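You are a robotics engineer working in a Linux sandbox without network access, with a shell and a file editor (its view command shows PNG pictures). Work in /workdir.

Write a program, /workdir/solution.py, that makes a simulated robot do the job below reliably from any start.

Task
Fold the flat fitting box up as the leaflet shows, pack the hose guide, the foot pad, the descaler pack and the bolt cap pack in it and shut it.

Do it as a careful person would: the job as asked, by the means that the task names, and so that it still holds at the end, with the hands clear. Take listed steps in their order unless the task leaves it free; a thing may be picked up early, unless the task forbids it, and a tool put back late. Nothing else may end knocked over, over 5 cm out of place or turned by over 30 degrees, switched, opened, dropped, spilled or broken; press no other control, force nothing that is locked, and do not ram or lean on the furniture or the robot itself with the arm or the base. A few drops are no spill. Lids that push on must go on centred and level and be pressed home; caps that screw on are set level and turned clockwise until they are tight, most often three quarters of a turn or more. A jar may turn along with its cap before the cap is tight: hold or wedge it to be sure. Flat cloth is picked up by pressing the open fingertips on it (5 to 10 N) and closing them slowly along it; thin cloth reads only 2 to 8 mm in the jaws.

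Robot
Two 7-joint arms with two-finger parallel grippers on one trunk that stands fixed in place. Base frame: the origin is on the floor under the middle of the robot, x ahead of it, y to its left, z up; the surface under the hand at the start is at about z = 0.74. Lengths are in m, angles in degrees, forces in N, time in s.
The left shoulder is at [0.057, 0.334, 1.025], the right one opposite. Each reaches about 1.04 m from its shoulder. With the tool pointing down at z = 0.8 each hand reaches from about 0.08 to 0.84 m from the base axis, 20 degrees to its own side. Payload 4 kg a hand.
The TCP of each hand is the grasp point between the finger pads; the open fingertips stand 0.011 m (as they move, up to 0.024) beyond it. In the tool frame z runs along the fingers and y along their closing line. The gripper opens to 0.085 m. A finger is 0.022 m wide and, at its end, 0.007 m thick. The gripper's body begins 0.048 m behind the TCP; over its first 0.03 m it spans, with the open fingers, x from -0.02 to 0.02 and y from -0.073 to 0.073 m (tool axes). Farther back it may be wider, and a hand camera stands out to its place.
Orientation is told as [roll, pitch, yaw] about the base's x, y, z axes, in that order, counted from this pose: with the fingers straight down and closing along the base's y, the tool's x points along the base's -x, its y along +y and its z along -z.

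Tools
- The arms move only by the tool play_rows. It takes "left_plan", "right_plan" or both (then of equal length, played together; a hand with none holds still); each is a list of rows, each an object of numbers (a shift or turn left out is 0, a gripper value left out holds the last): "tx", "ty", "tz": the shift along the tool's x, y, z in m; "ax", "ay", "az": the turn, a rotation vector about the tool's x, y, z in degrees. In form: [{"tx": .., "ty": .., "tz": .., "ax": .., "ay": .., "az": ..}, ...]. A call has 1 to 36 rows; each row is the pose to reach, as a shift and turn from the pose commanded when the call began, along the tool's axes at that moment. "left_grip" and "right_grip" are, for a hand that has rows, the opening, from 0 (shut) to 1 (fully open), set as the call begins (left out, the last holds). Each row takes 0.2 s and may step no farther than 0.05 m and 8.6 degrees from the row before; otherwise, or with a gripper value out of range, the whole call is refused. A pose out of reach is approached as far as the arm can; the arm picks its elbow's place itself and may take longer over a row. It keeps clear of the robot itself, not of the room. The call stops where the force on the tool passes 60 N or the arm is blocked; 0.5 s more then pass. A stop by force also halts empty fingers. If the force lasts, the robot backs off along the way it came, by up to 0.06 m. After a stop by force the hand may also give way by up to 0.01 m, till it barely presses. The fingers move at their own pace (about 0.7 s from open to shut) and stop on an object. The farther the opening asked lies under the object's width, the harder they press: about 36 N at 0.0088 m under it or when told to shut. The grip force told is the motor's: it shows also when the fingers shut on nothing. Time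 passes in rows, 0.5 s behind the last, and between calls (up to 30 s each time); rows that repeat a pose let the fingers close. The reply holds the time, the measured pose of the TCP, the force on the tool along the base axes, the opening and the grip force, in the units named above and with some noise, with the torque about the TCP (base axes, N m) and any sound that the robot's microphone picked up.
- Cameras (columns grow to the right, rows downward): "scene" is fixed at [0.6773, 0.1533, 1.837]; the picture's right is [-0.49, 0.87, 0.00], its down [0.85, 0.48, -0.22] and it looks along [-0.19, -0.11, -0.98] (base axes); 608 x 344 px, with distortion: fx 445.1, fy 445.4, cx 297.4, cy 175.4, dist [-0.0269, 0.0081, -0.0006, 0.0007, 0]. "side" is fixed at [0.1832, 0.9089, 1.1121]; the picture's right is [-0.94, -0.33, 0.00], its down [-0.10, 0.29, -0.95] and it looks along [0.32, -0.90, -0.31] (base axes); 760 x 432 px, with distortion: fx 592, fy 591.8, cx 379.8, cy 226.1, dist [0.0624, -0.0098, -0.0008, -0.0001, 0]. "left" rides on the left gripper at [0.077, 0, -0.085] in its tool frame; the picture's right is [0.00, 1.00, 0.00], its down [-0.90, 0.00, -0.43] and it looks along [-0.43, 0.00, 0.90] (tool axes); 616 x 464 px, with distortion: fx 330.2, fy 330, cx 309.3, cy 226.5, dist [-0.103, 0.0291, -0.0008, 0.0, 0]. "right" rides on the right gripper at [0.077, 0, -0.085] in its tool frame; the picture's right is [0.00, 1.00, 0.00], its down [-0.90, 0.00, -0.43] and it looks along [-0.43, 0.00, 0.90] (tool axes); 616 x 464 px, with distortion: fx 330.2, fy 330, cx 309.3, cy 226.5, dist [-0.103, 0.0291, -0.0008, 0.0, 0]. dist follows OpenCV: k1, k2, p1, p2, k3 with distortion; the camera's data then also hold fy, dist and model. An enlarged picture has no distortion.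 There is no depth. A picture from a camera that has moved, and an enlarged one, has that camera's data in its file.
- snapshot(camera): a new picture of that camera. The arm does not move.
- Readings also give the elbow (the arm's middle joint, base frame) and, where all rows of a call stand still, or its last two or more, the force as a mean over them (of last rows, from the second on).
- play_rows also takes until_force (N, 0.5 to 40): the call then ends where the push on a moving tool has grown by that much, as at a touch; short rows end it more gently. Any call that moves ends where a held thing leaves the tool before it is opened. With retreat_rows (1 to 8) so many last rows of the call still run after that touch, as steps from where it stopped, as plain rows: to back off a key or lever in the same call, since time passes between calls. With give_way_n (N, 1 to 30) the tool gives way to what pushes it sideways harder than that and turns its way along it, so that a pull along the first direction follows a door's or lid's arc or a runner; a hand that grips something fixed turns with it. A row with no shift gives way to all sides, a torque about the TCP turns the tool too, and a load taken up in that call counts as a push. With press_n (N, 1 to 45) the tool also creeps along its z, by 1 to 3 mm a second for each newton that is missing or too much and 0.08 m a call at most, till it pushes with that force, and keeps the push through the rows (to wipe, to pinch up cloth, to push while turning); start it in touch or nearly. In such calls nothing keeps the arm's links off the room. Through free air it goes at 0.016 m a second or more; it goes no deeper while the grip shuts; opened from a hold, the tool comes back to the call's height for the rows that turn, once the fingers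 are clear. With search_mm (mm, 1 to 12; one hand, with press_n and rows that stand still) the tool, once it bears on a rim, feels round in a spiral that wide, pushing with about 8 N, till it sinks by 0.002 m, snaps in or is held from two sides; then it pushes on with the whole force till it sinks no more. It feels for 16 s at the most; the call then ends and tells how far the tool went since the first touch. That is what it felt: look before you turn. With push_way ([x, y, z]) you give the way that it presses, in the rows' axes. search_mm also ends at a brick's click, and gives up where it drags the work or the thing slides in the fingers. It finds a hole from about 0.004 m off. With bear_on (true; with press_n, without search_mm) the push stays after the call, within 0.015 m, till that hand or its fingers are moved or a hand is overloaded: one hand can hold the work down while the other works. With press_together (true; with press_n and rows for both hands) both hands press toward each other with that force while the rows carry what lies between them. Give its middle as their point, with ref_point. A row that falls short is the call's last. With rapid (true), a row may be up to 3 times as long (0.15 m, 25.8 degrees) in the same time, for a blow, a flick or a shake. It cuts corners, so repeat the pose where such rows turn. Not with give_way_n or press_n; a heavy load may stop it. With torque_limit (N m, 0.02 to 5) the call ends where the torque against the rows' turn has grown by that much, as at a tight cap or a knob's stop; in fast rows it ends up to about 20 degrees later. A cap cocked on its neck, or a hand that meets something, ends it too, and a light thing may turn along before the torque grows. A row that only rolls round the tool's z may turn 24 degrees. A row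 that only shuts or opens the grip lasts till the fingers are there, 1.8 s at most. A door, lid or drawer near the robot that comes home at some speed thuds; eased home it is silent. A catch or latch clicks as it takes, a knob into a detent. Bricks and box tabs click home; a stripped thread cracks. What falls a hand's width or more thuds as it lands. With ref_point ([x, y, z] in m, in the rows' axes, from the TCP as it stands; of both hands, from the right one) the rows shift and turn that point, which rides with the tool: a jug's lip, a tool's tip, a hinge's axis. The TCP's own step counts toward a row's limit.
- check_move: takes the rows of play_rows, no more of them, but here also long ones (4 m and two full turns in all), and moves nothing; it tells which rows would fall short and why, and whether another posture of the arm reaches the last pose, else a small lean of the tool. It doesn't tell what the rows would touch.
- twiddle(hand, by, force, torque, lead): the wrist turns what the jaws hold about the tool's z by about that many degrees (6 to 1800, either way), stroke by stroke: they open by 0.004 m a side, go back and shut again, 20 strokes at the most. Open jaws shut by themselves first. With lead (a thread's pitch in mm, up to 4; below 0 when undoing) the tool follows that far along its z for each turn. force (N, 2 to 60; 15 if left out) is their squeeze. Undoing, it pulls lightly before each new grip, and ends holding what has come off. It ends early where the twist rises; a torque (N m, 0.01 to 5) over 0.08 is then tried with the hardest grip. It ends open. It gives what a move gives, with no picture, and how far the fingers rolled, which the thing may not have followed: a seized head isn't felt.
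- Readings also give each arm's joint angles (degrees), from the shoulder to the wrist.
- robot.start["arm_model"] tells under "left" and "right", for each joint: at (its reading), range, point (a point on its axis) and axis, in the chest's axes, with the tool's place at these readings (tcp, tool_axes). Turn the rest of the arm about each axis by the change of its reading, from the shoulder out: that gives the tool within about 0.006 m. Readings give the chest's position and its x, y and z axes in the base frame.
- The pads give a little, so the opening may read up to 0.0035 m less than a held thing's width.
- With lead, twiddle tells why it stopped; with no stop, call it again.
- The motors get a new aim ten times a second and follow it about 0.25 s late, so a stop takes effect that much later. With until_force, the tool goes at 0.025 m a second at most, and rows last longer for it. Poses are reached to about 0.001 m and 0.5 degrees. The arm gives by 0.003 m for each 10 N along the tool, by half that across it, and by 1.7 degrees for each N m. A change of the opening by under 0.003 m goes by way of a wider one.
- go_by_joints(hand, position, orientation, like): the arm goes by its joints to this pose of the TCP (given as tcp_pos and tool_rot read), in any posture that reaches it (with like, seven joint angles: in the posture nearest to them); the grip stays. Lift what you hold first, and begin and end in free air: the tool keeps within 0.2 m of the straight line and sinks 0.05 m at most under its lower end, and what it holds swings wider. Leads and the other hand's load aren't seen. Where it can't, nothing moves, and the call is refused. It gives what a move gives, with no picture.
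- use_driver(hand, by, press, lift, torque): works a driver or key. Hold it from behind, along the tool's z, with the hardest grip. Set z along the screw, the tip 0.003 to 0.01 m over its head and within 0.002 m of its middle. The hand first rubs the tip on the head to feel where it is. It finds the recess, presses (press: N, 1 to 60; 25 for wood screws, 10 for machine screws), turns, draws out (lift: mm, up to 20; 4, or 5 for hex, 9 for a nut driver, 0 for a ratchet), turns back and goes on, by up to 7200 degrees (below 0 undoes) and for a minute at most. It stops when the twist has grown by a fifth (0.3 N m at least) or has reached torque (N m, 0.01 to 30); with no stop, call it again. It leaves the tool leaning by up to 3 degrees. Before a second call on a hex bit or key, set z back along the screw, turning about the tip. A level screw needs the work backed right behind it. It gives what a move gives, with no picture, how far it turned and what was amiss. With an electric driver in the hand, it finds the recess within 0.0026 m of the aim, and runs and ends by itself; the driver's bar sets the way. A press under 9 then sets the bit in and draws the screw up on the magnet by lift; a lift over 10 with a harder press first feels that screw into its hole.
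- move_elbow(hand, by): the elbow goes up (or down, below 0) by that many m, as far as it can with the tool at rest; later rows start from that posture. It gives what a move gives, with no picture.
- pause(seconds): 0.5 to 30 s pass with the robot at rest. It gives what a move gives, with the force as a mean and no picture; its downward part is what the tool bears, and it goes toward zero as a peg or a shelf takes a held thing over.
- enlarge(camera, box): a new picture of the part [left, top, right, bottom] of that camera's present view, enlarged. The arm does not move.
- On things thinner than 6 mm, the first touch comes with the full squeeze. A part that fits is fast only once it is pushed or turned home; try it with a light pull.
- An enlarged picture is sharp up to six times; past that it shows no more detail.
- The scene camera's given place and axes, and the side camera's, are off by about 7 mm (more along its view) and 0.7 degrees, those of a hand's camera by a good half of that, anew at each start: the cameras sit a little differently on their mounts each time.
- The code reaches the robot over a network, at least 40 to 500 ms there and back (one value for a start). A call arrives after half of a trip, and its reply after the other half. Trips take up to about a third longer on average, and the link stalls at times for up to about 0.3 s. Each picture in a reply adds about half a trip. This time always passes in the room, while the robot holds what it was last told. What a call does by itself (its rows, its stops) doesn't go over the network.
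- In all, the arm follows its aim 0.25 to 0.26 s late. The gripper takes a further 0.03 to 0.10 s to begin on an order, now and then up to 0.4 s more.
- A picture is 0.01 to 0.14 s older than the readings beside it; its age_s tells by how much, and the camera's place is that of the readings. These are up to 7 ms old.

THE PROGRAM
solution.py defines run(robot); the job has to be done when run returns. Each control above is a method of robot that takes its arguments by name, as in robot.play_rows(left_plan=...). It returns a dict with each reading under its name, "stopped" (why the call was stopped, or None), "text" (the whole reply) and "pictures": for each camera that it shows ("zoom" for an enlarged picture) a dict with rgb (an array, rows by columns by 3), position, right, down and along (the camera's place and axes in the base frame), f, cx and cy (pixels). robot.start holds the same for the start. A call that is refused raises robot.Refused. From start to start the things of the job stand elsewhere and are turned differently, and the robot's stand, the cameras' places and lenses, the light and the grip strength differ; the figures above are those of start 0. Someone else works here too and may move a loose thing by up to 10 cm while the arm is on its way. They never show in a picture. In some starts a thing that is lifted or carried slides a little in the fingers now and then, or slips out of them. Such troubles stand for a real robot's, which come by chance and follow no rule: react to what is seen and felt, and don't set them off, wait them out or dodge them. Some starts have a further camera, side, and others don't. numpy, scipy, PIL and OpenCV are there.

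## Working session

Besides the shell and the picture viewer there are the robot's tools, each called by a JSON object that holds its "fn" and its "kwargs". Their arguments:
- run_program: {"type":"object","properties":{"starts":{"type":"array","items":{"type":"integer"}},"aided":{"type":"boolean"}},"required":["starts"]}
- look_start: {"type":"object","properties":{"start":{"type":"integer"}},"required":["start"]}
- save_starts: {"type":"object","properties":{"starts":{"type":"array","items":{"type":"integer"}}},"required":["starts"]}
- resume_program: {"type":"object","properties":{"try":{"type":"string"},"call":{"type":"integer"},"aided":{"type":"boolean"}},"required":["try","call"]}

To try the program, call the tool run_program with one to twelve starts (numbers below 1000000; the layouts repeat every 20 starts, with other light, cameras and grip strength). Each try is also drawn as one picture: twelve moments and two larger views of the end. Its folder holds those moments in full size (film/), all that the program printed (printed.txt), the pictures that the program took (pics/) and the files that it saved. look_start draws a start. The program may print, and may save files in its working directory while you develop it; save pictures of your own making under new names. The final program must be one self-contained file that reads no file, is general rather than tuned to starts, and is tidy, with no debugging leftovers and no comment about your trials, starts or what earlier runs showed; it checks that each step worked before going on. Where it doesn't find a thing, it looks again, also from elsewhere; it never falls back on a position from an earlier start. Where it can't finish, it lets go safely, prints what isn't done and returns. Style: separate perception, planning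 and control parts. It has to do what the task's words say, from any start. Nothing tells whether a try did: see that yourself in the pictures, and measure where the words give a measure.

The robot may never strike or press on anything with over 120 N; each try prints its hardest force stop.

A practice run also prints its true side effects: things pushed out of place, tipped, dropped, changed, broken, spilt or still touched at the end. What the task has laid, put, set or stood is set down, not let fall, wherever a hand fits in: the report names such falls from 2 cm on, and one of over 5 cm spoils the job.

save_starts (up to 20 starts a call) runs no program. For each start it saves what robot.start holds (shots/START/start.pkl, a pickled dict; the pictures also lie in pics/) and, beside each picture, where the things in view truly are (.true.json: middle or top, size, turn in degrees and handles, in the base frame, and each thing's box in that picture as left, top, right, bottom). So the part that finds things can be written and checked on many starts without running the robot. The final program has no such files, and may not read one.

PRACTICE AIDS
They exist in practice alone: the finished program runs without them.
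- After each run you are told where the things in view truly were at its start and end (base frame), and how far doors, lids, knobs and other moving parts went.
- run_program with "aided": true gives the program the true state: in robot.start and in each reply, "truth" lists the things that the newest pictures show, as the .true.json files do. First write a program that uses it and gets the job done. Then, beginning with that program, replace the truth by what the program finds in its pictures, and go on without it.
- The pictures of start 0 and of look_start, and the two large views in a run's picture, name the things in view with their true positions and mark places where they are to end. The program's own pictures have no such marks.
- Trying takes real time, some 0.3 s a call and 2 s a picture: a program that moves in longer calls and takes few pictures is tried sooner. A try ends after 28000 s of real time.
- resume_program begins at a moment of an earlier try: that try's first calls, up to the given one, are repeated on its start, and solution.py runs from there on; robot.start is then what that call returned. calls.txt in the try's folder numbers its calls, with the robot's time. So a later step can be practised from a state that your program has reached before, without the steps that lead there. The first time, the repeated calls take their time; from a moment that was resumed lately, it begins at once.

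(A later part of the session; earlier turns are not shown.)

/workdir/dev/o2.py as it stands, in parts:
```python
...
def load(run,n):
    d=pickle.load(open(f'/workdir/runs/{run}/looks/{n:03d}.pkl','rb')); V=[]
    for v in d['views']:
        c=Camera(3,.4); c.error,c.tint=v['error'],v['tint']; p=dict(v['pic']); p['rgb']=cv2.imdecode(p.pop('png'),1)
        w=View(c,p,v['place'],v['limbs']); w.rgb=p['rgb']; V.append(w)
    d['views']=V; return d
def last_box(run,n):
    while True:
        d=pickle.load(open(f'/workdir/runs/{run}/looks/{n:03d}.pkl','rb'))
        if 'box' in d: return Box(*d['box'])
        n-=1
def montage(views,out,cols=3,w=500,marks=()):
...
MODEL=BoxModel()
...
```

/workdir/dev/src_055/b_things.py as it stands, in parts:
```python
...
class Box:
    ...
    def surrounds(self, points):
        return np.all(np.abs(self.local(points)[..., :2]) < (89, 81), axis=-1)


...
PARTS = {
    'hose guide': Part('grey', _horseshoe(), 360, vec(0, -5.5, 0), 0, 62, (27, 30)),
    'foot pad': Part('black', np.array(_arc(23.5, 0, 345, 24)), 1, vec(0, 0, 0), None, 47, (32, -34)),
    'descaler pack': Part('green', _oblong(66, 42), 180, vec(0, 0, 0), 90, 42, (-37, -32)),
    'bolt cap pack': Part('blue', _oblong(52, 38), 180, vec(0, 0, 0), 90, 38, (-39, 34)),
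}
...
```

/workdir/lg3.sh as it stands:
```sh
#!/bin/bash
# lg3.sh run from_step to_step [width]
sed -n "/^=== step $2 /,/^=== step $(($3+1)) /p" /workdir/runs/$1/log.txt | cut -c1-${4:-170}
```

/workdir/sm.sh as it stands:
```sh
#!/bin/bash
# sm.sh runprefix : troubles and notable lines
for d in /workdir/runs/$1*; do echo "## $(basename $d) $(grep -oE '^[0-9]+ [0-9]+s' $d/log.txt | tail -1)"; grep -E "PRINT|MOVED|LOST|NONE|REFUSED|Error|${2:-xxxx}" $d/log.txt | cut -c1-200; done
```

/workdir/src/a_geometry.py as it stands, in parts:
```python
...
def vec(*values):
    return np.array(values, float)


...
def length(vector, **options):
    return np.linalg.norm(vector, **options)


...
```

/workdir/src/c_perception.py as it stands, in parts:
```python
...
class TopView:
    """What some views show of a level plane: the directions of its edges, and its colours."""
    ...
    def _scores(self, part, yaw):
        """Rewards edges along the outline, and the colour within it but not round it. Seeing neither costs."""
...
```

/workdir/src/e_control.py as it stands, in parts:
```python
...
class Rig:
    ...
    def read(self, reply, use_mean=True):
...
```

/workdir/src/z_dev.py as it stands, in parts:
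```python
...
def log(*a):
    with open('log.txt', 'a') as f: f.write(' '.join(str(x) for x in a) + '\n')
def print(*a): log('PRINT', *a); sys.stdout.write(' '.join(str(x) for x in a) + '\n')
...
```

View /tmp/m.png

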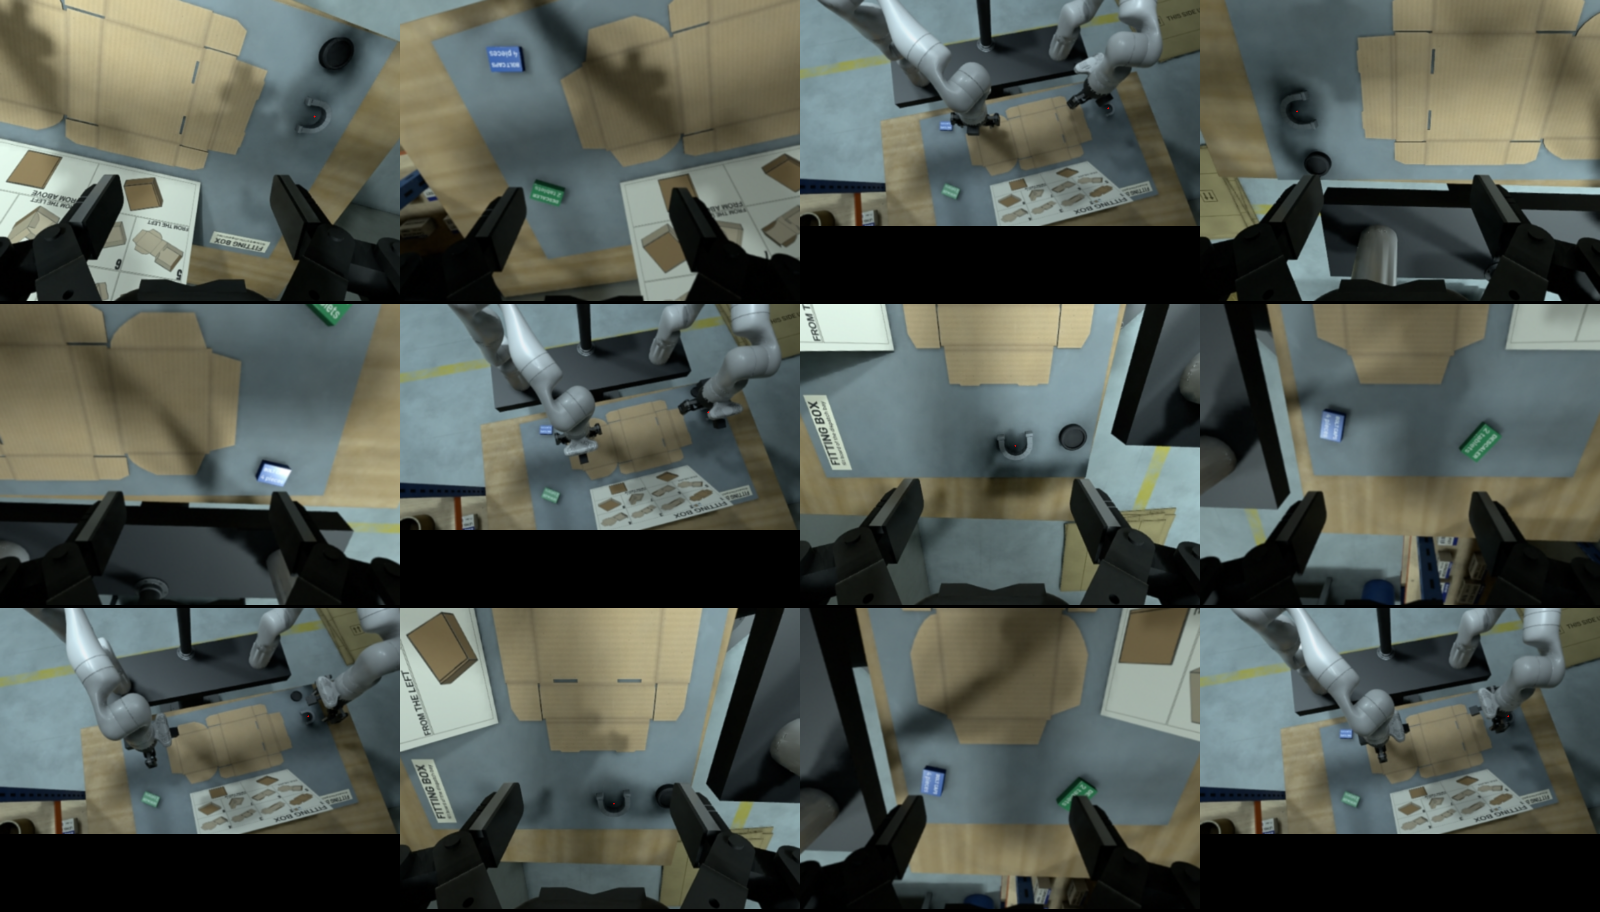

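```bash
cd /workdir; cat > dev/t21.py <<'E'
exec(open('/workdir/dev/o2.py').read())
import os,re
runs=sorted(r for r in os.listdir('/workdir/runs') if r[:3]>='052')
G,Pd=PARTS['hose guide'],PARTS['foot pad']
for run in runs:
    if not os.path.exists(f'/workdir/runs/{run}/log.txt'): continue
    for l in open(f'/workdir/runs/{run}/log.txt'):
        m=re.match(r'\s+PART (\d+) (hose guide|foot pad)',l)
        if not m: continue
        n=int(m.group(1)); 
        if run=='061_start135' and n>36: continue
        try: d=load(run,n)
        except Exception as e: continue
        if m.group(2)=='foot pad' and d['args'][2]==1.5: continue
        box=last_box(run,n); top=TopView(d['views'],*d['args'],box,MODEL); r=top.radius; P=top.points[r:-r,r:-r]
        Sg=np.max([top._scores(G,y) for y in np.arange(0,360,8)],axis=0); Sp=top._scores(Pd,0)
        o=f'{run} {n:2d} {m.group(2)[:4]} c{top.cell}'
        far=np.ones(Sg.shape,bool)
        for nm in ('hose guide','foot pad'):
            if nm not in d['truth']: o+=' | ?'; continue
            t=np.array(d['truth'][nm]['centre'][:2])*1000; dist=length(P[...,:2]-t,axis=-1); far&=dist>25
            o+=f" | at {nm[:4]}{'*' if box.surrounds(vec(*t,750)) else ' '}: " + (f'g {Sg[dist<20].max():.2f} p {Sp[dist<20].max():.2f}' if (dist<8).any() else '      -      ')
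        print(o+f' | else g {Sg[far].max():.2f} p {Sp[far].max():.2f}',flush=True)
E
timeout 560 python3 dev/t21.py
```

```text
054_start111  3 hose c1.0 | at hose : g 0.54 p 0.21 | at foot :       -       | else g -0.16 p -0.18
054_start111  5 hose c1.0 | at hose*: g 0.75 p 0.08 | at foot :       -       | else g -0.05 p -0.04
054_start111  6 foot c1.0 | at hose*:       -       | at foot : g 0.15 p 1.17 | else g 0.04 p 0.24
054_start111  8 foot c1.0 | at hose*:       -       | at foot*: g 0.03 p 1.36 | else g -0.07 p 0.26
058_start111  3 hose c1.0 | at hose : g 0.54 p 0.20 | at foot :       -       | else g -0.16 p -0.15
058_start111  5 hose c1.0 | at hose*: g 0.71 p 0.01 | at foot :       -       | else g -0.04 p -0.05
058_start111  6 foot c1.0 | at hose*:       -       | at foot : g 0.13 p 1.11 | else g 0.04 p 0.21
058_start111  8 foot c1.0 | at hose*:       -       | at foot*: g 0.01 p 1.32 | else g -0.03 p 0.28
060_start114  2 hose c1.5 | at hose : g 1.87 p 0.29 | at foot : g 0.93 p 9.46 | else g 0.21 p 2.91
060_start114 40 hose c1.0 | at hose : g 0.76 p 0.17 | at foot :       -       | else g 0.08 p 0.14
060_start114 42 hose c1.0 | at hose*: g 0.80 p 0.02 | at foot :       -       | else g -0.07 p 0.33
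060_start114 43 foot c1.0 | at hose*:       -       | at foot : g 0.24 p 1.85 | else g 0.02 p 0.11
060_start114 45 foot c1.0 | at hose*:       -       | at foot*: g 0.13 p 1.29 | else g 0.09 p 0.52
060_start115  2 hose c1.5 | at hose : g 3.03 p 2.27 | at foot : g 1.28 p 9.67 | else g 0.22 p 0.38
060_start115 46 hose c1.0 | at hose : g 0.97 p 0.34 | at foot : g 0.26 p 2.74 | else g 0.11 p 0.58
060_start115 48 hose c1.0 | at hose : g 1.00 p -0.13 | at foot : g 0.27 p 2.72 | else g 0.11 p 0.73
060_start115 49 hose c1.0 | at hose : g 0.83 p -0.12 | at foot : g 0.25 p 2.35 | else g 0.08 p 0.08
060_start115 51 hose c1.0 | at hose*: g 0.80 p -0.04 | at foot :       -       | else g -0.04 p -0.26
060_start115 52 foot c1.0 | at hose*:       -       | at foot : g 0.22 p 1.98 | else g 0.05 p 0.09
060_start115 54 foot c1.0 | at hose*:       -       | at foot*: g 0.08 p 1.52 | else g -0.12 p 0.00
060_start116  2 hose c1.5 | at hose : g 2.83 p -0.19 | at foot : g 1.02 p 5.39 | else g 0.45 p 1.70
060_start116 34 hose c1.0 | at hose : g 0.88 p -0.33 | at foot :       -       | else g 0.02 p 0.26
060_start116 36 hose c1.0 | at hose*: g 0.76 p -0.05 | at foot :       -       | else g -0.06 p -0.19
060_start116 37 foot c1.0 | at hose*:       -       | at foot : g 0.30 p 2.33 | else g 0.11 p 0.11
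060_start116 39 foot c1.0 | at hose*:       -       | at foot*: g -0.00 p 1.29 | else g -0.05 p 0.09
060_start117  2 hose c1.5 | at hose : g 2.76 p 1.29 | at foot : g 1.06 p 10.00 | else g 1.02 p 3.07
060_start117 34 hose c1.0 | at hose : g 1.13 p 0.18 | at foot :       -       | else g 0.01 p 0.06
060_start117 36 hose c1.0 | at hose*: g 1.10 p 0.39 | at foot :       -       | else g -0.05 p 0.47
060_start117 37 foot c1.0 | at hose*:       -       | at foot : g 0.13 p 2.04 | else g 0.14 p 0.17
060_start117 39 foot c1.0 | at hose*:       -       | at foot : g 0.20 p 2.36 | else g 0.14 p 0.18
060_start117 40 foot c1.0 | at hose*:       -       | at foot : g 0.16 p 1.72 | else g 0.02 p 0.23
060_start117 42 foot c1.0 | at hose*:       -       | at foot*: g -0.01 p 1.89 | else g -0.00 p 0.27
060_start118  2 hose c1.5 | at hose : g 3.99 p -0.01 | at foot : g 1.24 p 7.13 | else g 0.41 p 2.51
060_start118 34 hose c1.0 | at hose : g 0.99 p 0.43 | at foot : g 0.31 p 1.74 | else g -0.07 p -0.43
060_start118 36 hose c1.0 | at hose*: g 1.15 p 0.06 | at foot :       -       | else g -0.10 p -0.32
060_start118 37 foot c1.0 | at hose*:       -       | at foot : g 0.18 p 1.78 | else g 0.11 p 0.14
060_start118 39 foot c1.0 | at hose*:       -       | at foot*: g 0.04 p 2.35 | else g -0.09 p 0.18
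060_start130  2 hose c1.5 | at hose : g 3.86 p 0.86 | at foot : g 1.48 p 9.18 | else g 0.42 p 0.85
060_start130 34 hose c1.0 | at hose : g 0.54 p -0.06 | at foot :       -       | else g 0.01 p 0.11
060_start130 36 hose c1.0 | at hose*: g 0.76 p -0.13 | at foot :       -       | else g -0.04 p -0.21
060_start130 37 foot c1.0 | at hose*:       -       | at foot : g 0.22 p 1.39 | else g 0.05 p 0.22
060_start130 39 foot c1.0 | at hose*:       -       | at foot*: g -0.02 p 1.34 | else g -0.06 p 0.11
061_start122  2 hose c1.5 | at hose : g 2.57 p 0.24 | at foot : g 1.08 p 9.58 | else g 0.53 p 0.87
061_start122 37 hose c1.0 | at hose : g 0.96 p 0.53 | at foot :       -       | else g -0.01 p 0.51
061_start122 39 hose c1.0 | at hose : g 1.00 p 0.34 | at foot :       -       | else g -0.01 p 0.46
061_start122 40 hose c1.0 | at hose : g 1.04 p 0.43 | at foot :       -       | else g 0.03 p 0.39
061_start122 43 hose c1.5 | at hose*: g -0.52 p -0.19 | at foot : g 1.30 p 9.40 | else g 0.68 p 1.07
061_start122 44 hose c1.0 | at hose*:       -       | at foot :       -       | else g 0.11 p 0.02
061_start122 45 hose c1.5 | at hose*: g -0.55 p -0.38 | at foot : g 1.28 p 9.39 | else g 0.66 p 1.04
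061_start122 46 hose c1.0 | at hose*:       -       | at foot :       -       | else g 0.10 p 0.11
061_start122 47 hose c1.5 | at hose*: g -0.52 p -0.39 | at foot : g 1.24 p 9.37 | else g 0.67 p 1.04
061_start122 48 hose c1.0 | at hose*:       -       | at foot :       -       | else g 0.10 p 0.02
061_start122 49 hose c1.5 | at hose*: g -0.52 p -0.33 | at foot : g 1.22 p 9.37 | else g 0.65 p 1.02
061_start122 50 hose c1.0 | at hose*:       -       | at foot :       -       | else g 0.13 p 0.03
061_start122 52 hose c1.5 | at hose*: g -0.38 p -0.50 | at foot : g 1.23 p 9.29 | else g 0.66 p 1.06
061_start122 53 hose c1.0 | at hose*:       -       | at foot :       -       | else g 0.10 p 0.08
061_start122 54 hose c1.5 | at hose*: g -0.45 p -0.49 | at foot : g 1.27 p 9.40 | else g 0.68 p 1.07
061_start122 55 hose c1.0 | at hose*:       -       | at foot :       -       | else g 0.09 p 0.03
061_start122 56 hose c1.5 | at hose*: g -0.52 p -0.30 | at foot : g 1.20 p 9.31 | else g 0.67 p 1.09
061_start122 57 hose c1.0 | at hose*:       -       | at foot :       -       | else g 0.11 p 0.05
061_start122 58 hose c1.5 | at hose*: g -0.50 p -0.39 | at foot : g 1.18 p 9.28 | else g 0.66 p 1.00
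061_start122 59 hose c1.0 | at hose*:       -       | at foot :       -       | else g 0.12 p 0.06
061_start122 61 hose c1.5 | at hose*: g -0.41 p -0.36 | at foot : g 1.17 p 9.28 | else g 0.68 p 1.07
061_start122 62 hose c1.0 | at hose*:       -       | at foot :       -       | else g 0.10 p 0.08
061_start122 63 hose c1.5 | at hose*: g -0.44 p -0.31 | at foot : g 1.13 p 9.26 | else g 0.66 p 1.05
061_start122 64 hose c1.0 | at hose*:       -       | at foot :       -       | else g 0.09 p -0.00
061_start122 65 hose c1.5 | at hose*: g -0.33 p -0.44 | at foot : g 1.16 p 9.31 | else g 0.67 p 1.04
061_start122 66 hose c1.0 | at hose*:       -       | at foot :       -       | else g 0.13 p 0.01
061_start122 67 hose c1.5 | at hose*: g -0.43 p -0.30 | at foot : g 1.14 p 9.28 | else g 0.66 p 1.08
061_start122 68 hose c1.0 | at hose*:       -       | at foot :       -       | else g 0.12 p 0.04
061_start125  2 hose c1.5 | at hose : g 3.81 p 0.57 | at foot : g 1.46 p 10.03 | else g 0.24 p 0.27
061_start125 34 hose c1.0 | at hose : g 0.84 p 0.09 | at foot : g 0.23 p 1.72 | else g 0.02 p 0.01
061_start125 36 hose c1.0 | at hose*: g 0.90 p 0.04 | at foot :       -       | else g -0.08 p 0.33
061_start125 37 foot c1.0 | at hose*:       -       | at foot : g 0.23 p 2.52 | else g 0.11 p 0.14
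061_start125 39 foot c1.0 | at hose*:       -       | at foot*: g -0.04 p 1.83 | else g -0.04 p -0.03
061_start126  2 hose c1.5 | at hose : g 4.37 p 0.42 | at foot : g 1.15 p 7.84 | else g 0.39 p 2.30
061_start126 37 hose c1.0 | at hose : g 0.80 p 0.23 | at foot : g 0.17 p 1.40 | else g 0.00 p 0.25
061_start126 39 hose c1.0 | at hose*: g 1.07 p 0.30 | at foot :       -       | else g -0.07 p -0.16
061_start126 40 foot c1.0 | at hose*:       -       | at foot : g 0.20 p 1.93 | else g 0.09 p 0.64
061_start126 42 foot c1.0 | at hose*:       -       | at foot*: g 0.10 p 1.93 | else g -0.00 p 0.11
061_start128  2 hose c1.5 | at hose : g 1.21 p 0.48 | at foot : g 1.09 p 9.81 | else g 0.21 p 1.12
061_start128 34 hose c1.0 | at hose : g 0.59 p 0.16 | at foot :       -       | else g 0.03 p -0.13
061_start128 36 hose c1.0 | at hose*: g 0.66 p 0.32 | at foot :       -       | else g -0.01 p 0.36
061_start128 37 foot c1.0 | at hose*:       -       | at foot : g 0.23 p 1.22 | else g 0.08 p 0.10
061_start128 39 foot c1.0 | at hose*:       -       | at foot*: g 0.03 p 1.76 | else g -0.08 p 0.20
061_start135  2 hose c1.5 | at hose : g 1.66 p 3.99 | at foot : g 0.94 p 4.75 | else g 0.40 p 1.35
061_start135 34 hose c1.0 | at hose :       -       | at foot :       -       | else g 0.04 p 0.16
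061_start135 35 hose c1.5 | at hose : g 0.97 p 1.88 | at foot : g 1.04 p 6.38 | else g 0.51 p 1.40
061_start135 36 hose c1.0 | at hose :       -       | at foot :       -       | else g 0.17 p 0.45
061_start139  2 hose c1.5 | at hose : g 2.95 p 0.28 | at foot : g 1.17 p 9.58 | else g 0.22 p 0.83
061_start139 34 hose c1.0 | at hose : g 0.97 p 0.12 | at foot :       -       | else g -0.02 p -0.00
061_start139 36 hose c1.0 | at hose*: g 1.18 p -0.26 | at foot :       -       | else g -0.00 p -0.13
061_start139 37 foot c1.0 | at hose*:       -       | at foot : g 0.17 p 1.69 | else g 0.13 p 0.44
061_start139 39 foot c1.0 | at hose*:       -       | at foot*: g -0.06 p 1.91 | else g -0.03 p 0.40
```

```bash
cd /workdir; ./lg3.sh 061_start122 12 12 210 | head -48; ./sm.sh 061_start122 | head -20; ls runs/061_start122 runs/061_start122/film
```

```text
=== step 12 pack the hose guide after call 329
330 582s hover_over:1543 | l [130.3 195.9 131.1] F[0.1 0.4 0.3] w85
  PART 37 hose guide [129. 198. 0.] 72 | true [130. 199. -1.] 72.0 tilt 0
333 586s pack:1553 | l [135.6 197.4 64.6] F[-0.2 0.8 0. ] w85
334 588s pack:1554 | l [137.3 197.6 21.9] F[0.2 0.1 -0.7] w85
335 589s pack:1555 | l [134.7 196.6 3.6] F[0.1 0. -0.3] w85
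336 592s pack:1558 | l [134.8 196.6 3.7] F[-0. 0.2 -0. ] w50
PRINT Trouble in "pack the hose guide": the fingers missed the hose guide
337 593s withdraw:1299 | l [134.8 196.3 1.4] F[-0.1 0.7 1.7] w50
338 595s withdraw:1300 | l [134.9 196.4 0.5] F[-0.1 0.1 0.6] w85
339 597s withdraw:1304 | l [134.6 195.4 0.6] F[-0.1 -0.2 -0.1] w85
340 599s withdraw:1306 | l [135.5 196. 138.3] F[-0.1 0.1 0.1] w85
341 606s view_from:1218 | l [0.8 108.6 242.7] F[0.2 -0.2 -0.2] w85 | r [0.9 -268.4 238.8] F[-0. 0. 0.2] w60
     MOVED hose guide [0.739, 0.303, 0.757] [0.665, 0.296, 0.757] 72.0 72.0
  LOOK 38 look_afresh:1227 [599.6 111.6 750.5] -2.9 ag 1.00 | err [0.6 1.6 1.5] 0.1 tilt 0 
345 611s hover_over:1543 | l [130.1 198.9 127.3] F[0.4 -0.3 -0.2] w85
  PART 39 hose guide [55. 187. 0.] 72 | true [56. 188. -1.] 72.0 tilt 0
348 616s hover_over:1543 | l [60. 185.2 131.6] F[-0.7 0.1 -0.1] w85
  PART 40 hose guide [54. 187. 0.] 72 | true [56. 188. -1.] 72.0 tilt 0
351 620s pack:1553 | l [58.3 184.6 67.8] F[-0.3 -0. -0.1] w85
352 622s pack:1554 | l [60.8 184.9 22.1] F[0.2 -0.6 0. ] w85
353 623s pack:1555 | l [57.8 184.8 3.6] F[-0.2 0.5 0.5] w85
354 626s pack:1558 | l [57.9 184.7 4. ] F[0.1 0.1 0.2] w62
355 627s carry_in:1577 | l [59.8 185. 42.8] F[-0.2 0.1 0.2] w62
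356 631s carry_in:1579 | l [25.2 24.1 79.8] F[0.2 0.2 1. ] w62
     MOVED flat fitting box [0.599, 0.11, 0.75] [0.595, 0.047, 0.75] 177.0 177.0
     MOVED hose guide [0.665, 0.296, 0.757] [0.625, 0.131, 0.813] 72.0 -3.0
  LOOK 41 carry_in:1580 [594.4 48.1 750.5] -3.1 ag 0.97 | err [-0.6 1.1 1.5] -0.1 tilt 0 
     >> stopped in row 7 (left hand): the held thing left the tool; the commanded pose is now the measured one
361 637s carry_in:1583 | l [25.6 20.9 44.7] F[0.2 -0.1 -0.9] w50 SHORT 16 1
PRINT Trouble in "pack the hose guide": a move was stopped: stopped in row 7 (left hand): the held thing left the tool; the commanded pose is now the measured one
362 638s withdraw:1304 | l [25.6 21.4 44.5] F[0.1 0.2 -0.1] w50
363 641s withdraw:1306 | l [27.9 19.9 166.5] F[-0.1 -0.1 0.4] w50
364 644s view_from:1218 | l [0.2 112. 239.4] F[-0. -0.1 -0.1] w50 | r [1. -269.3 242.5] F[-0.3 -0.6 -0.1] w60
     MOVED flat fitting box [0.595, 0.047, 0.75] [0.595, 0.026, 0.75] 177.0 178.0
     MOVED hose guide [0.625, 0.131, 0.813] [0.632, 0.088, 0.777] -3.0 -3.0
  LOOK 42 look_afresh:1227 [595.4 28. 750.5] -2.5 ag 1.00 | err [0.4 2. 1.5] -0.5 tilt 0 
368 651s view_from:1218 | l [-20.8 90.6 278.7] F[-0.4 0.2 -0. ] w50 | r [-20.8 -271.3 278.1] F[-0.4 -0. 0.2] w60
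372 661s view_from:1218 | l [0.1 128.4 260.7] F[0.1 0.3 0.5] w50 | r [-3.8 -269.1 247.6] F[-0.8 0.8 -0.2] w60
373 663s view_from:1218 | l [0.1 128.4 260.7] F[0.1 -0.2 -0. ] w50 | r [-0.5 -269.4 239.4] F[-0. 0.1 0. ] w60
377 671s view_from:1218 | l [-0.3 214.7 270.3] F[-0.3 -0.3 -0.1] w50 | r [-0.9 -359.4 270.3] F[0.1 -0.7 0.2] w60
381 675s view_from:1218 | l [0.9 108.9 237.5] F[-0.1 -0. -0.1] w50 | r [0.7 -269.9 239.6] F[0.1 0.3 -0.5] w60
  PART 43 hose guide [-128. -403. 0.] 232 | true [34. 62. 2.] -3.0 tilt 90
385 685s hover_over:1542 | l [-1.2 222.5 173.3] F[-0.2 0.8 0.4] w50
386 689s hover_over:1543 | r [-132.3 -400.4 130.6] F[0.1 0. -0.3] w85
  PART 44 hose guide NONE | true [34. 62. 2.] -3.0 tilt 90
389 696s view_from:1218 | l [-21.4 88.9 281.8] F[-0.3 -0.1 -0. ] w50 | r [-21. -270.4 281.8] F[-0. 0.4 0.6] w85
393 706s view_from:1218 | l [0.2 132. 260.5] F[0.1 0.5 -0.6] w50 | r [-2.8 -269.5 246.5] F[-0.4 -0.4 0.1] w85
## 061_start122 633 1204s
PRINT Trouble in "fold the far side": the edge of the far side did not come up
PRINT Trouble in "pack the hose guide": the fingers missed the hose guide
     MOVED hose guide [0.739, 0.303, 0.757] [0.665, 0.296, 0.757] 72.0 72.0
     MOVED flat fitting box [0.599, 0.11, 0.75] [0.595, 0.047, 0.75] 177.0 177.0
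     MOVED hose guide [0.665, 0.296, 0.757] [0.625, 0.131, 0.813] 72.0 -3.0
PRINT Trouble in "pack the hose guide": a move was stopped: stopped in row 7 (left hand): the held thing left the tool; the commanded pose is now the measured one
     MOVED flat fitting box [0.595, 0.047, 0.75] [0.595, 0.026, 0.75] 177.0 178.0
     MOVED hose guide [0.625, 0.131, 0.813] [0.632, 0.088, 0.777] -3.0 -3.0
  PART 44 hose guide NONE | true [34. 62. 2.] -3.0 tilt 90
  PART 46 hose guide NONE | true [34. 62. 2.] -3.0 tilt 90
  PART 48 hose guide NONE | true [34. 62. 2.] -3.0 tilt 90
  PART 50 hose guide NONE | true [34. 62. 2.] -3.0 tilt 90
PRINT Trouble in "pack the hose guide": the hose guide does not stay put
  PART 53 hose guide NONE | true [34. 62. 2.] -3.0 tilt 90
  PART 55 hose guide NONE | true [34. 62. 2.] -3.0 tilt 90
  PART 57 hose guide NONE | true [34. 62. 2.] -3.0 tilt 90
  PART 59 hose guide NONE | true [34. 62. 2.] -3.0 tilt 90
PRINT Trouble in "pack the hose guide": the hose guide does not stay put
  PART 62 hose guide NONE | true [34. 62. 2.] -3.0 tilt 90
runs/061_start122:
calls.txt
film
film.png
log.txt
looks
pics
printed.txt
solution.py
state_1.pkl
state_10.pkl
state_11.pkl
state_12.pkl
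state_2.pkl
state_3.pkl
state_4.pkl
state_5.pkl
state_6.pkl
state_7.pkl
state_8.pkl
state_9.pkl

runs/061_start122/film:
00_0s.png
01_164s.png
02_415s.png
03_709s.png
04_842s.png
05_907s.png
06_978s.png
07_1026s.png
08_1089s.png
09_1144s.png
10_1176s.png
11_1204s.png
```

```bash
cd /workdir; cat > dev/t20.py <<'E'
exec(open('/workdir/dev/o2.py').read())
run='061_start122'
V=[]
for n in (40,41,42):
    d=load(run,n); print(n,d['truth']['hose guide']); V+=[v for i,v in enumerate(d['views']) if (n,i) not in ((41,1),(42,1))]
montage(V,'/tmp/m.png',cols=3,w=560)
E
python3 dev/t20.py; grep -h "carry_in" runs/06*/log.txt | grep -c LOOK; python3 - <<'E'
import pickle,glob,re,os
for run in sorted(glob.glob('/workdir/runs/0[56]*')):
    if not os.path.exists(run+'/log.txt'): continue
    name=None;o=''
    for l in open(run+'/log.txt'):
        m=re.match(r'=== step \d+ pack the (.*) after',l)
        if m: name=m.group(1)
        m=re.match(r'\s+LOOK (\d+) carry_in',l)
        if m:
            d=pickle.load(open(f'{run}/looks/{int(m.group(1)):03d}.pkl','rb')); t=d['truth'].get(name)
            o+=f" {name[:4]} z{t['centre'][2]*1000-749:.0f} t{t['tilt']};"
        if 'left the tool' in l and 'PRINT' in l: o+=' SLIP;'
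    if o: print(os.path.basename(run),o)
E
```

```text
40 {'name': 'hose guide', 'centre': [0.665, 0.296, 0.757], 'size': [0.066, 0.051, 0.017], 'yaw': 72.0, 'tilt': 0, 'foot_top_z': [0.749, 0.766]}
41 {'name': 'hose guide', 'centre': [0.625, 0.131, 0.813], 'size': [0.066, 0.051, 0.017], 'yaw': -3.0, 'tilt': 45, 'foot_top_z': [0.789, 0.837]}
42 {'name': 'hose guide', 'centre': [0.632, 0.088, 0.777], 'size': [0.066, 0.051, 0.017], 'yaw': -3.0, 'tilt': 90, 'foot_top_z': [0.752, 0.803]}
41
050_start109  SLIP; hose z84 t0; foot z81 t0; SLIP; desc z83 t0; bolt z79 t2;
050_start110  hose z80 t0; SLIP; foot z85 t0; desc z81 t1; bolt z82 t0;
050_start112  hose z83 t0; foot z83 t0; desc z84 t0; bolt z83 t0;
050_start113  hose z85 t4; SLIP; foot z83 t0; desc z85 t0; bolt z85 t0;
050_start123  hose z83 t0; foot z84 t0; desc z84 t0; bolt z85 t0;
054_start111  hose z83 t0; foot z85 t1; desc z86 t0; bolt z85 t0;
058_start111  hose z81 t0; foot z81 t1; desc z83 t0; bolt z81 t0;
060_start114  hose z85 t0; foot z86 t0; desc z80 t0; bolt z82 t0;
060_start115  hose z84 t0; foot z83 t1; desc z83 t0; bolt z84 t0;
060_start116  hose z86 t0; foot z80 t0; SLIP; desc z85 t0; bolt z84 t0;
060_start117  hose z86 t0; foot z82 t0; desc z81 t1; bolt z82 t0;
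060_start118  hose z81 t0; foot z79 t0; desc z87 t0; bolt z87 t0;
060_start130  hose z86 t0; foot z88 t0; desc z84 t0; bolt z84 t0;
061_start122  hose z64 t45; SLIP;
061_start125  hose z86 t0; foot z85 t0; desc z85 t0; bolt z87 t1;
061_start126  hose z85 t2; foot z82 t0; desc z82 t0; bolt z86 t1;
061_start128  hose z84 t0; foot z83 t0; desc z82 t0; bolt z83 t0;
061_start139  hose z84 t0; foot z83 t0; desc z86 t0; bolt z85 t0;
```

View /tmp/m.png

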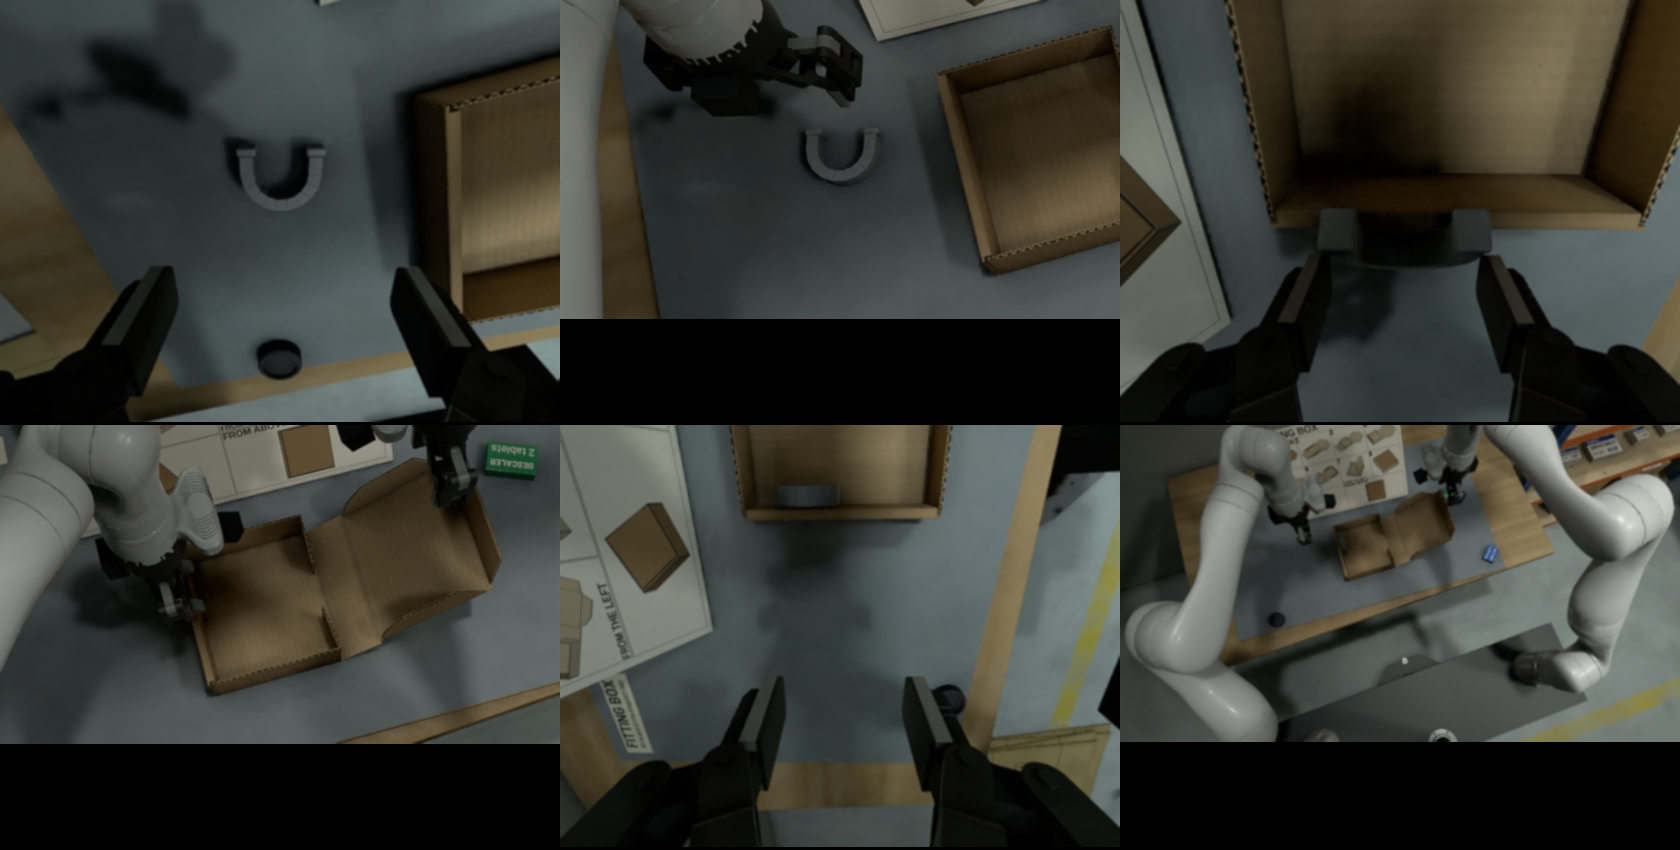

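```bash
cd /workdir; for f in runs/0[3-6]*/log.txt; do if grep -q "PRINT.*pack.*left the tool" $f; then echo "## $f"; grep -B4 -A12 "PRINT.*pack.*left the tool" $f | grep -E "carry_in|pack:|>>|PART|MOVED" | cut -c1-150; fi; done | head -90
```

```text
## runs/045_start105/log.txt
323 586s pack:1445 | r [29.6 -485.1 5. ] F[-0.1 0.1 -0. ] w42
324 587s carry_in:1464 | r [32.2 -488. 41.7] F[1. 0.4 -0.2] w42
     >> stopped in row 12 (right hand): the held thing left the tool; the commanded pose is now the measured one
325 590s carry_in:1466 | r [-147.2 -277.6 39.8] F[0.5 -0.6 -0.3] w30 SHORT 272 75
     MOVED descaler pack [0.502, -0.377, 0.757] [0.386, -0.281, 0.757] 120.0 149.0
  PART 44 descaler pack [-115. -381. 0.] 64 | true [-101. -402. -0.] 149.0 tilt 0
  PART 45 descaler pack [-102. -401. 0.] 148 | true [-101. -402. -0.] 149.0 tilt 0
  PART 46 descaler pack [-103. -401. 0.] 148 | true [-101. -402. -0.] 149.0 tilt 0
## runs/045_start108/log.txt
349 621s carry_in:1464 | r [125.7 -422.2 43.6] F[0.1 -0.2 -0.2] w39
     >> stops so far: 1
     >> stopped in row 3 (right hand): the held thing left the tool; the commanded pose is now the measured one
350 622s carry_in:1466 | r [124.5 -422.4 42.6] F[0.5 -0.3 -0.8] w30 SHORT 424 66
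     >> stops so far: 1
     >> stops so far: 1
     >> stops so far: 1
     >> stops so far: 1
     >> stops so far: 1
  PART 47 descaler pack [127. -423. 0.] 160 | true [129. -423. -0.] -20.0 tilt 0
383 675s carry_in:1464 | r [-79.9 -437.2 41.9] F[0. 0.3 -0.2] w37
     >> stops so far: 1
     >> stopped in row 16 (right hand): the held thing left the tool; the commanded pose is now the measured one
384 679s carry_in:1466 | r [-151. -64.3 61.1] F[-0.3 0. -0.1] w26 SHORT 150 75
     >> stops so far: 1
     >> stops so far: 1
     >> stops so far: 1
     MOVED bolt cap pack [0.46, -0.496, 0.757] [0.369, -0.272, 0.757] -37.0 -11.0
     >> stops so far: 1
     >> stops so far: 1
## runs/049_start100/log.txt
315 532s pack:1475 | r [-117.1 -465.3 5.8] F[0.1 -0. 0.4] w38
316 533s carry_in:1494 | r [-118.3 -465.1 44.5] F[0.7 -0.2 -0.2] w38
     >> stopped in row 27 (right hand): the held thing left the tool; the commanded pose is now the measured one
317 539s carry_in:1496 | r [-128.2 -27.3 79.8] F[1.1 -0.1 1.2] w26 SHORT 108 63
     MOVED bolt cap pack [0.46, -0.355, 0.757] [0.406, 0.022, 0.757] 102.0 168.0
  PART 45 bolt cap pack [-140. -89. 0.] 168 | true [-141. -88. -0.] 168.0 tilt 0
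  PART 46 bolt cap pack [-141. -89. 0.] 168 | true [-141. -88. -0.] 168.0 tilt 0
331 557s pack:1470 | r [-140.3 -87.5 65.1] F[0.2 0.6 0.4] w62
332 558s pack:1471 | r [-141.6 -85.7 21.4] F[-0.2 0.8 -1.3] w62
## runs/050_start109/log.txt
268 467s pack:1487 | l [30.3 278.6 4. ] F[-0.1 0.1 0.6] w62
269 468s carry_in:1506 | l [29.9 278.4 41.2] F[0.3 0.9 -0.5] w62
     >> stopped in row 10 (left hand): the held thing left the tool; the commanded pose is now the measured one
270 471s carry_in:1508 | l [27.4 155.4 41.9] F[-0.5 -1.8 1.5] w50 SHORT 126 3
     MOVED hose guide [0.494, 0.427, 0.757] [0.483, 0.357, 0.757] -111.0 -160.0
  PART 36 hose guide [28. 204. 0.] 200 | true [28. 206. -0.] -160.0 tilt 0
  PART 37 hose guide [28. 204. 0.] 200 | true [28. 206. -0.] -160.0 tilt 0
283 489s pack:1482 | l [24.8 210. 67.5] F[0.2 -0.2 -0.1] w85
284 491s pack:1483 | l [25.9 209.6 22.7] F[-0.1 -1.1 0. ] w85
285 492s pack:1484 | l [25.5 209.3 4.9] F[-0.2 -0. -0.1] w85
341 564s pack:1487 | r [84.4 -434.1 5.2] F[-0. -0.2 0.4] w42
342 565s carry_in:1506 | r [84.2 -434.5 41.8] F[-0.2 0.6 -0.8] w42
     >> stopped in row 16 (right hand): the held thing left the tool; the commanded pose is now the measured one
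343 569s carry_in:1508 | r [-79.3 -395. 43.4] F[0. 0. -0.4] w30 SHORT 361 0
     MOVED descaler pack [0.514, -0.287, 0.757] [0.407, -0.255, 0.757] -149.0 -82.0
  PART 48 descaler pack [-25. -409. 0.] 96 | true [-24. -409. -0.] -82.0 tilt 0
  PART 49 descaler pack [-25. -409. 0.] 96 | true [-24. -409. -0.] -82.0 tilt 0
357 587s pack:1482 | r [-23.6 -408.8 66.4] F[-0.1 0.2 -0.7] w66
358 588s pack:1483 | r [-24.3 -408. 22.1] F[0.1 0.4 0.4] w66
## runs/050_start110/log.txt
279 484s pack:1487 | l [0.8 254.9 4.7] F[0.1 -0. 0.6] w48
280 485s carry_in:1506 | l [0.4 255.4 41.4] F[0.3 0.4 -1.3] w48
     >> stopped in row 13 (left hand): the held thing left the tool; the commanded pose is now the measured one
281 488s carry_in:1508 | l [29.5 3. 80.5] F[-1.2 -0.5 0.1] w35 SHORT 37 0
     MOVED foot pad [0.471, 0.473, 0.757] [0.496, 0.328, 0.757] 38.0 25.0
  PART 39 foot pad [44. 111. 3.] 0 | true [33. 113. -0.] 25.0 tilt 0
  PART 40 foot pad [38. 114. 0.] 0 | true [33. 113. -0.] 25.0 tilt 0
294 506s pack:1482 | l [38.2 113.6 68. ] F[0. -0.5 0.1] w71
295 507s pack:1483 | l [37.7 115.1 22.7] F[0.2 0.4 -0.5] w71
296 508s pack:1484 | l [37.2 114.2 3.9] F[-0.1 0.1 1. ] w71
## runs/050_start113/log.txt
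298 578s pack:1487 | l [-64.8 337.2 5. ] F[-0.1 -0. 0.4] w48
299 579s carry_in:1506 | l [-64.5 336.4 43.6] F[0.6 -0.1 -0.4] w48
     >> stopped in row 15 (left hand): the held thing left the tool; the commanded pose is now the measured one
300 583s carry_in:1508 | l [29.9 47.7 79.6] F[-1.2 -1.1 0.8] w35 SHORT 82 1
     MOVED foot pad [0.373, 0.391, 0.757] [0.474, 0.194, 0.757] -17.0 -27.0
  PART 42 foot pad [28. 137. 3.] 0 | true [29. 140. -0.] -27.0 tilt 0
  PART 43 foot pad [28. 139. 0.] 0 | true [29. 140. -0.] -27.0 tilt 0
313 601s pack:1482 | l [27.4 137.3 68. ] F[0.8 -0.3 0.5] w71
314 603s pack:1483 | l [27.2 137.6 23. ] F[-0.2 -0.2 0.2] w71
315 604s pack:1484 | l [27.1 139.3 4.4] F[-0.2 -1. 0. ] w71
## runs/060_start116/log.txt
353 564s pack:1552 | r [12.8 -451.9 4.4] F[0.5 -0.3 1.2] w42
354 566s carry_in:1571 | r [13.1 -451.5 42.2] F[0.4 0.4 0.5] w42
     >> stopped in row 35 (right hand): the held thing left the tool; the commanded pose is now the measured one
355 573s carry_in:1573 | r [-132.7 -36.2 81.1] F[0. 0. 0.7] w30 SHORT 29 20
     MOVED descaler pack [0.463, -0.377, 0.757] [0.292, -0.022, 0.757] 35.0 166.0
  PART 42 descaler pack [-147. -93. 0.] 164 | true [-147. -93. -0.] 166.0 tilt 0
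  PART 43 descaler pack [-147. -94. 0.] 168 | true [-147. -93. -0.] 166.0 tilt 0
```

```bash
cd /workdir; ./lg3.sh 061_start122 1 1 190 | head -30; ./lg3.sh 061_start126 11 11 190 | head -24; for s in 122 125 126 128 135 139; do echo == $s; ./lg3.sh 061_start$s 7 7 150 | grep -B1 -A1 -E "heard" ; done
```

```text
=== step 1 fold the far side after call 22
23 52s hold:1270 | r [-0.5 -46.2 124.2] F[-0.1 0.3 -0.2] w0 | l [90.3 51.2 125.3] F[0.5 -0.1 -0.3] w85
  LOOK 6 hold:1271 [591.4 107.4 750.5] -3.8 ag 1.00 | err [-0.6 0.4 1.5] 0.2 tilt 0 
27 56s hold:1274 | r [-2.5 -44. 12.6] F[0.3 0.2 -0.8] w0
28 59s hold:1276 | r [-0.7 -42.6 2.9] F[-11.9 -10.5 41.8] w0
29 61s hold:1277 | r [-0.6 -42.5 3.1] F[-0.9 -0.1 42.5] w0
  LOOK 7 hold:1278 [592.3 108.6 750.5] -3.8 ag 0.99 | err [-0.7 0.6 1.5] 0.2 tilt 0 
33 65s lift_edge:1316 | l [147.1 33.8 77.1] F[0.1 0.1 0.1] w85
34 67s lift_edge:1317 | l [148.3 35. 1.9] F[0.6 0.6 0.2] w85
35 69s lift_edge:1318 | l [149.3 34.5 -1.1] F[-0.7 -0.5 3.1] w86
36 73s lift_edge:1322 | l [140.4 36.1 0.4] F[12.6 -0.9 0. ] w86
37 75s lift_edge:1323 | l [103.7 33.1 43.1] F[-0.6 0.3 -0.4] w85
38 78s lift_edge:1324 | l [150.5 37. 77.5] F[0.3 -0.1 -0.2] w85
  LOOK 8 lift_edge:1325 [590.7 108.7 750.5] -3.2 ag 1.00 fs=18 | err [-0.3 0.7 1.5] -0.2 tilt 0 fs=20
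PRINT Trouble in "fold the far side": the edge of the far side did not come up
42 82s withdraw:1304 | l [152.5 35.4 77.4] F[0.2 -0.2 -0.3] w85
43 86s withdraw:1306 | l [157.1 36. 166.9] F[-0.1 0.1 0.5] w85 LIMIT [15.9 73.3 -40.3 1.1 39.1 110.7 77. ] ELBOW [-149. 109. 399.]
44 87s withdraw:1304 | r [-0.2 -43.2 3.6] F[-3.6 -2. 10.7] w0
45 90s withdraw:1306 | r [-2.7 -103. 115.4] F[0.3 -0.4 0.2] w0 SHORT 8 0
46 94s view_from:1218 | l [1.8 109.6 240.9] F[-0.2 -0.1 0.1] w85 | r [-0.1 -270.2 242.9] F[-0. 0.2 0.1] w0
  LOOK 9 look_afresh:1227 [591.7 108.1 750.5] -3.1 ag 0.99 fs=19 ffe=-1 fbe=0 | err [-0.3 1.1 1.5] -0.1 tilt 0 fs=20 ffe=0
50 102s hold:1270 | r [-0.2 -45.3 125.8] F[0.2 0.2 -0.1] w0 | l [88.3 49.7 125. ] F[0.1 0. -0.1] w85
  LOOK 10 hold:1271 [591.3 108. 750.5] -3.2 ag 1.00 | err [-0.7 1. 1.5] -0.2 tilt 0 
54 106s hold:1274 | r [1.7 -43.4 13.4] F[0.3 -0.7 -0.4] w0
55 109s hold:1276 | r [3. -42.5 2.9] F[-11.7 -12.3 42. ] w0
56 111s hold:1277 | r [3.2 -42.3 3.2] F[-0.4 1.9 42.7] w0
  LOOK 11 hold:1278 [592.5 109.4 750.5] -3.1 ag 1.00 | err [-0.5 1.4 1.5] -0.1 tilt 0 
66 118s crease:1336 | l [157.1 35.1 53. ] F[0.2 0.2 -0.1] w0
     >> left hand out of reach, approached as far as the arm can: row 8 (row 8: joint 4 at its end (1 is at the shoulder); short by 0.007 m and 2.0 degrees)
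67 120s crease:1338 | l [131.6 36.8 26.4] F[4.7 1.7 -0.4] w0 LIMIT [14.9 83.8 -40.8 2.3 39.5 100.4 76.5] ELBOW [-132. 114. 324.]
=== step 11 raise the lid after call 291
292 438s rise:1290 | l [-2.6 -169.1 24.4] F[-0.1 0.1 0.4] w0
293 440s rise:1291 | l [-3. -170. 124.8] F[-0.2 -1.1 -0.3] w0
294 443s hold:1270 | l [53.9 70.7 124.8] F[0.1 0.2 0.2] w0 | r [0. -339.9 121.9] F[0.1 0. 0.2] w0
  LOOK 31 hold:1271 [447.5 166.2 749.5] 3.5 ag 0.99 | err [-0.5 1.2 0.5] -0.5 tilt 0 
298 445s hold:1274 | l [49.2 77.3 66.5] F[-0.6 0.9 0. ] w0
299 447s hold:1276 | l [49.2 77.2 25.3] F[0. 0.3 -0.4] w0
300 449s hold:1277 | l [49.3 77.3 2.4] F[-2.6 1.4 21.6] w0
  LOOK 32 hold:1278 [447.9 157.3 749.5] 2.8 ag 0.98 | err [-1.1 1.3 0.5] -0.2 tilt 0 
PRINT Trouble in "raise the lid": the hand does not bear on the box
304 451s withdraw:1304 | l [48.3 86.9 2.8] F[-0. -1.3 3.8] w0
305 454s withdraw:1306 | l [44.1 154.6 116.8] F[-0.2 -0. 0.5] w0
306 455s withdraw:1304 | r [4.7 -331.9 122.3] F[-0. 0.2 -0.2] w0
307 457s withdraw:1306 | r [3.9 -359.9 205.7] F[-0.5 -0.2 0.6] w0
308 460s view_from:1218 | l [2.1 109. 242.5] F[-0.4 -0.1 0.2] w0 | r [3.1 -267.5 238.9] F[-0.1 0.5 -0.2] w0
  LOOK 33 look_afresh:1227 [448.2 157.9 749.5] 2.7 ag 1.00 back=0 lid=-0 flap=59 | err [-0.8 1.9 0.5] -0.3 tilt 0 lid=-0 flap=59
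312 468s hold:1270 | l [50. 72.7 125.6] F[-0. -0.2 -0.2] w0 | r [-2.9 -341.6 125.2] F[0.2 0.1 -0.4] w0
  LOOK 34 hold:1271 [448.2 156.9 749.5] 2.7 ag 0.99 | err [-0.8 0.9 0.5] -0.3 tilt 0 
316 471s hold:1274 | l [50.7 71.9 65.5] F[0.3 -0.2 0.7] w0
317 473s hold:1276 | l [51. 71.2 56.6] F[-5.4 2.6 31.1] w0
318 475s hold:1277 | l [51.1 71.4 56.6] F[2.6 -1. 29.1] w0
  LOOK 35 hold:1278 [448. 156.9 749.5] 2.7 ag 0.97 | err [-1. 0.9 0.5] -0.3 tilt 0 
326 478s raise_lid:1474 | r [-1.2 -345.2 95.6] F[-0.1 -0. -0.8] w26
327 480s raise_lid:1475 | r [1.4 -296. 17.3] F[-0.4 -0.3 -0.7] w26
== 122
203 374s press_tabs_home:1453 | l [54.2 80.7 19.8] F[0.3 0.5 1.2] w10
     >> heard: click, click
204 376s press_tabs_home:1455 | r [-49.4 74.9 55.3] F[-2.4 -3.6 23.4] w0
== 125
183 323s press_tabs_home:1453 | l [57.7 79. 19.7] F[1. 0.3 1.2] w9
     >> heard: click, click
184 325s press_tabs_home:1455 | r [-50.8 75.7 56.3] F[-2.3 -6.8 23.3] w0
== 126
193 307s press_tabs_home:1453 | l [50.7 77.6 26.2] F[-0. 2. 0.3] w10
     >> heard: click, click
194 309s press_tabs_home:1455 | r [-51.1 80.9 58.4] F[-2.7 -4.8 23.5] w0
== 128
193 321s press_tabs_home:1453 | l [56.3 84.3 30.7] F[-0.3 -0.9 0.1] w10
     >> heard: click, click
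194 323s press_tabs_home:1455 | r [-51.2 81.7 58.3] F[-4.1 -2.7 24.8] w0
== 135
184 318s press_tabs_home:1453 | l [50.9 79.3 25.4] F[0.6 1.4 0.5] w9
     >> heard: click, click
185 320s press_tabs_home:1455 | r [-51.3 76.9 58. ] F[-2.9 -6.7 24.9] w0
== 139
183 298s press_tabs_home:1453 | l [55.6 81.1 25.1] F[-0.6 0.7 0.5] w10
     >> heard: click, click
184 300s press_tabs_home:1455 | r [-49.6 78.3 58.1] F[-2.4 -5.7 24.4] w0
```

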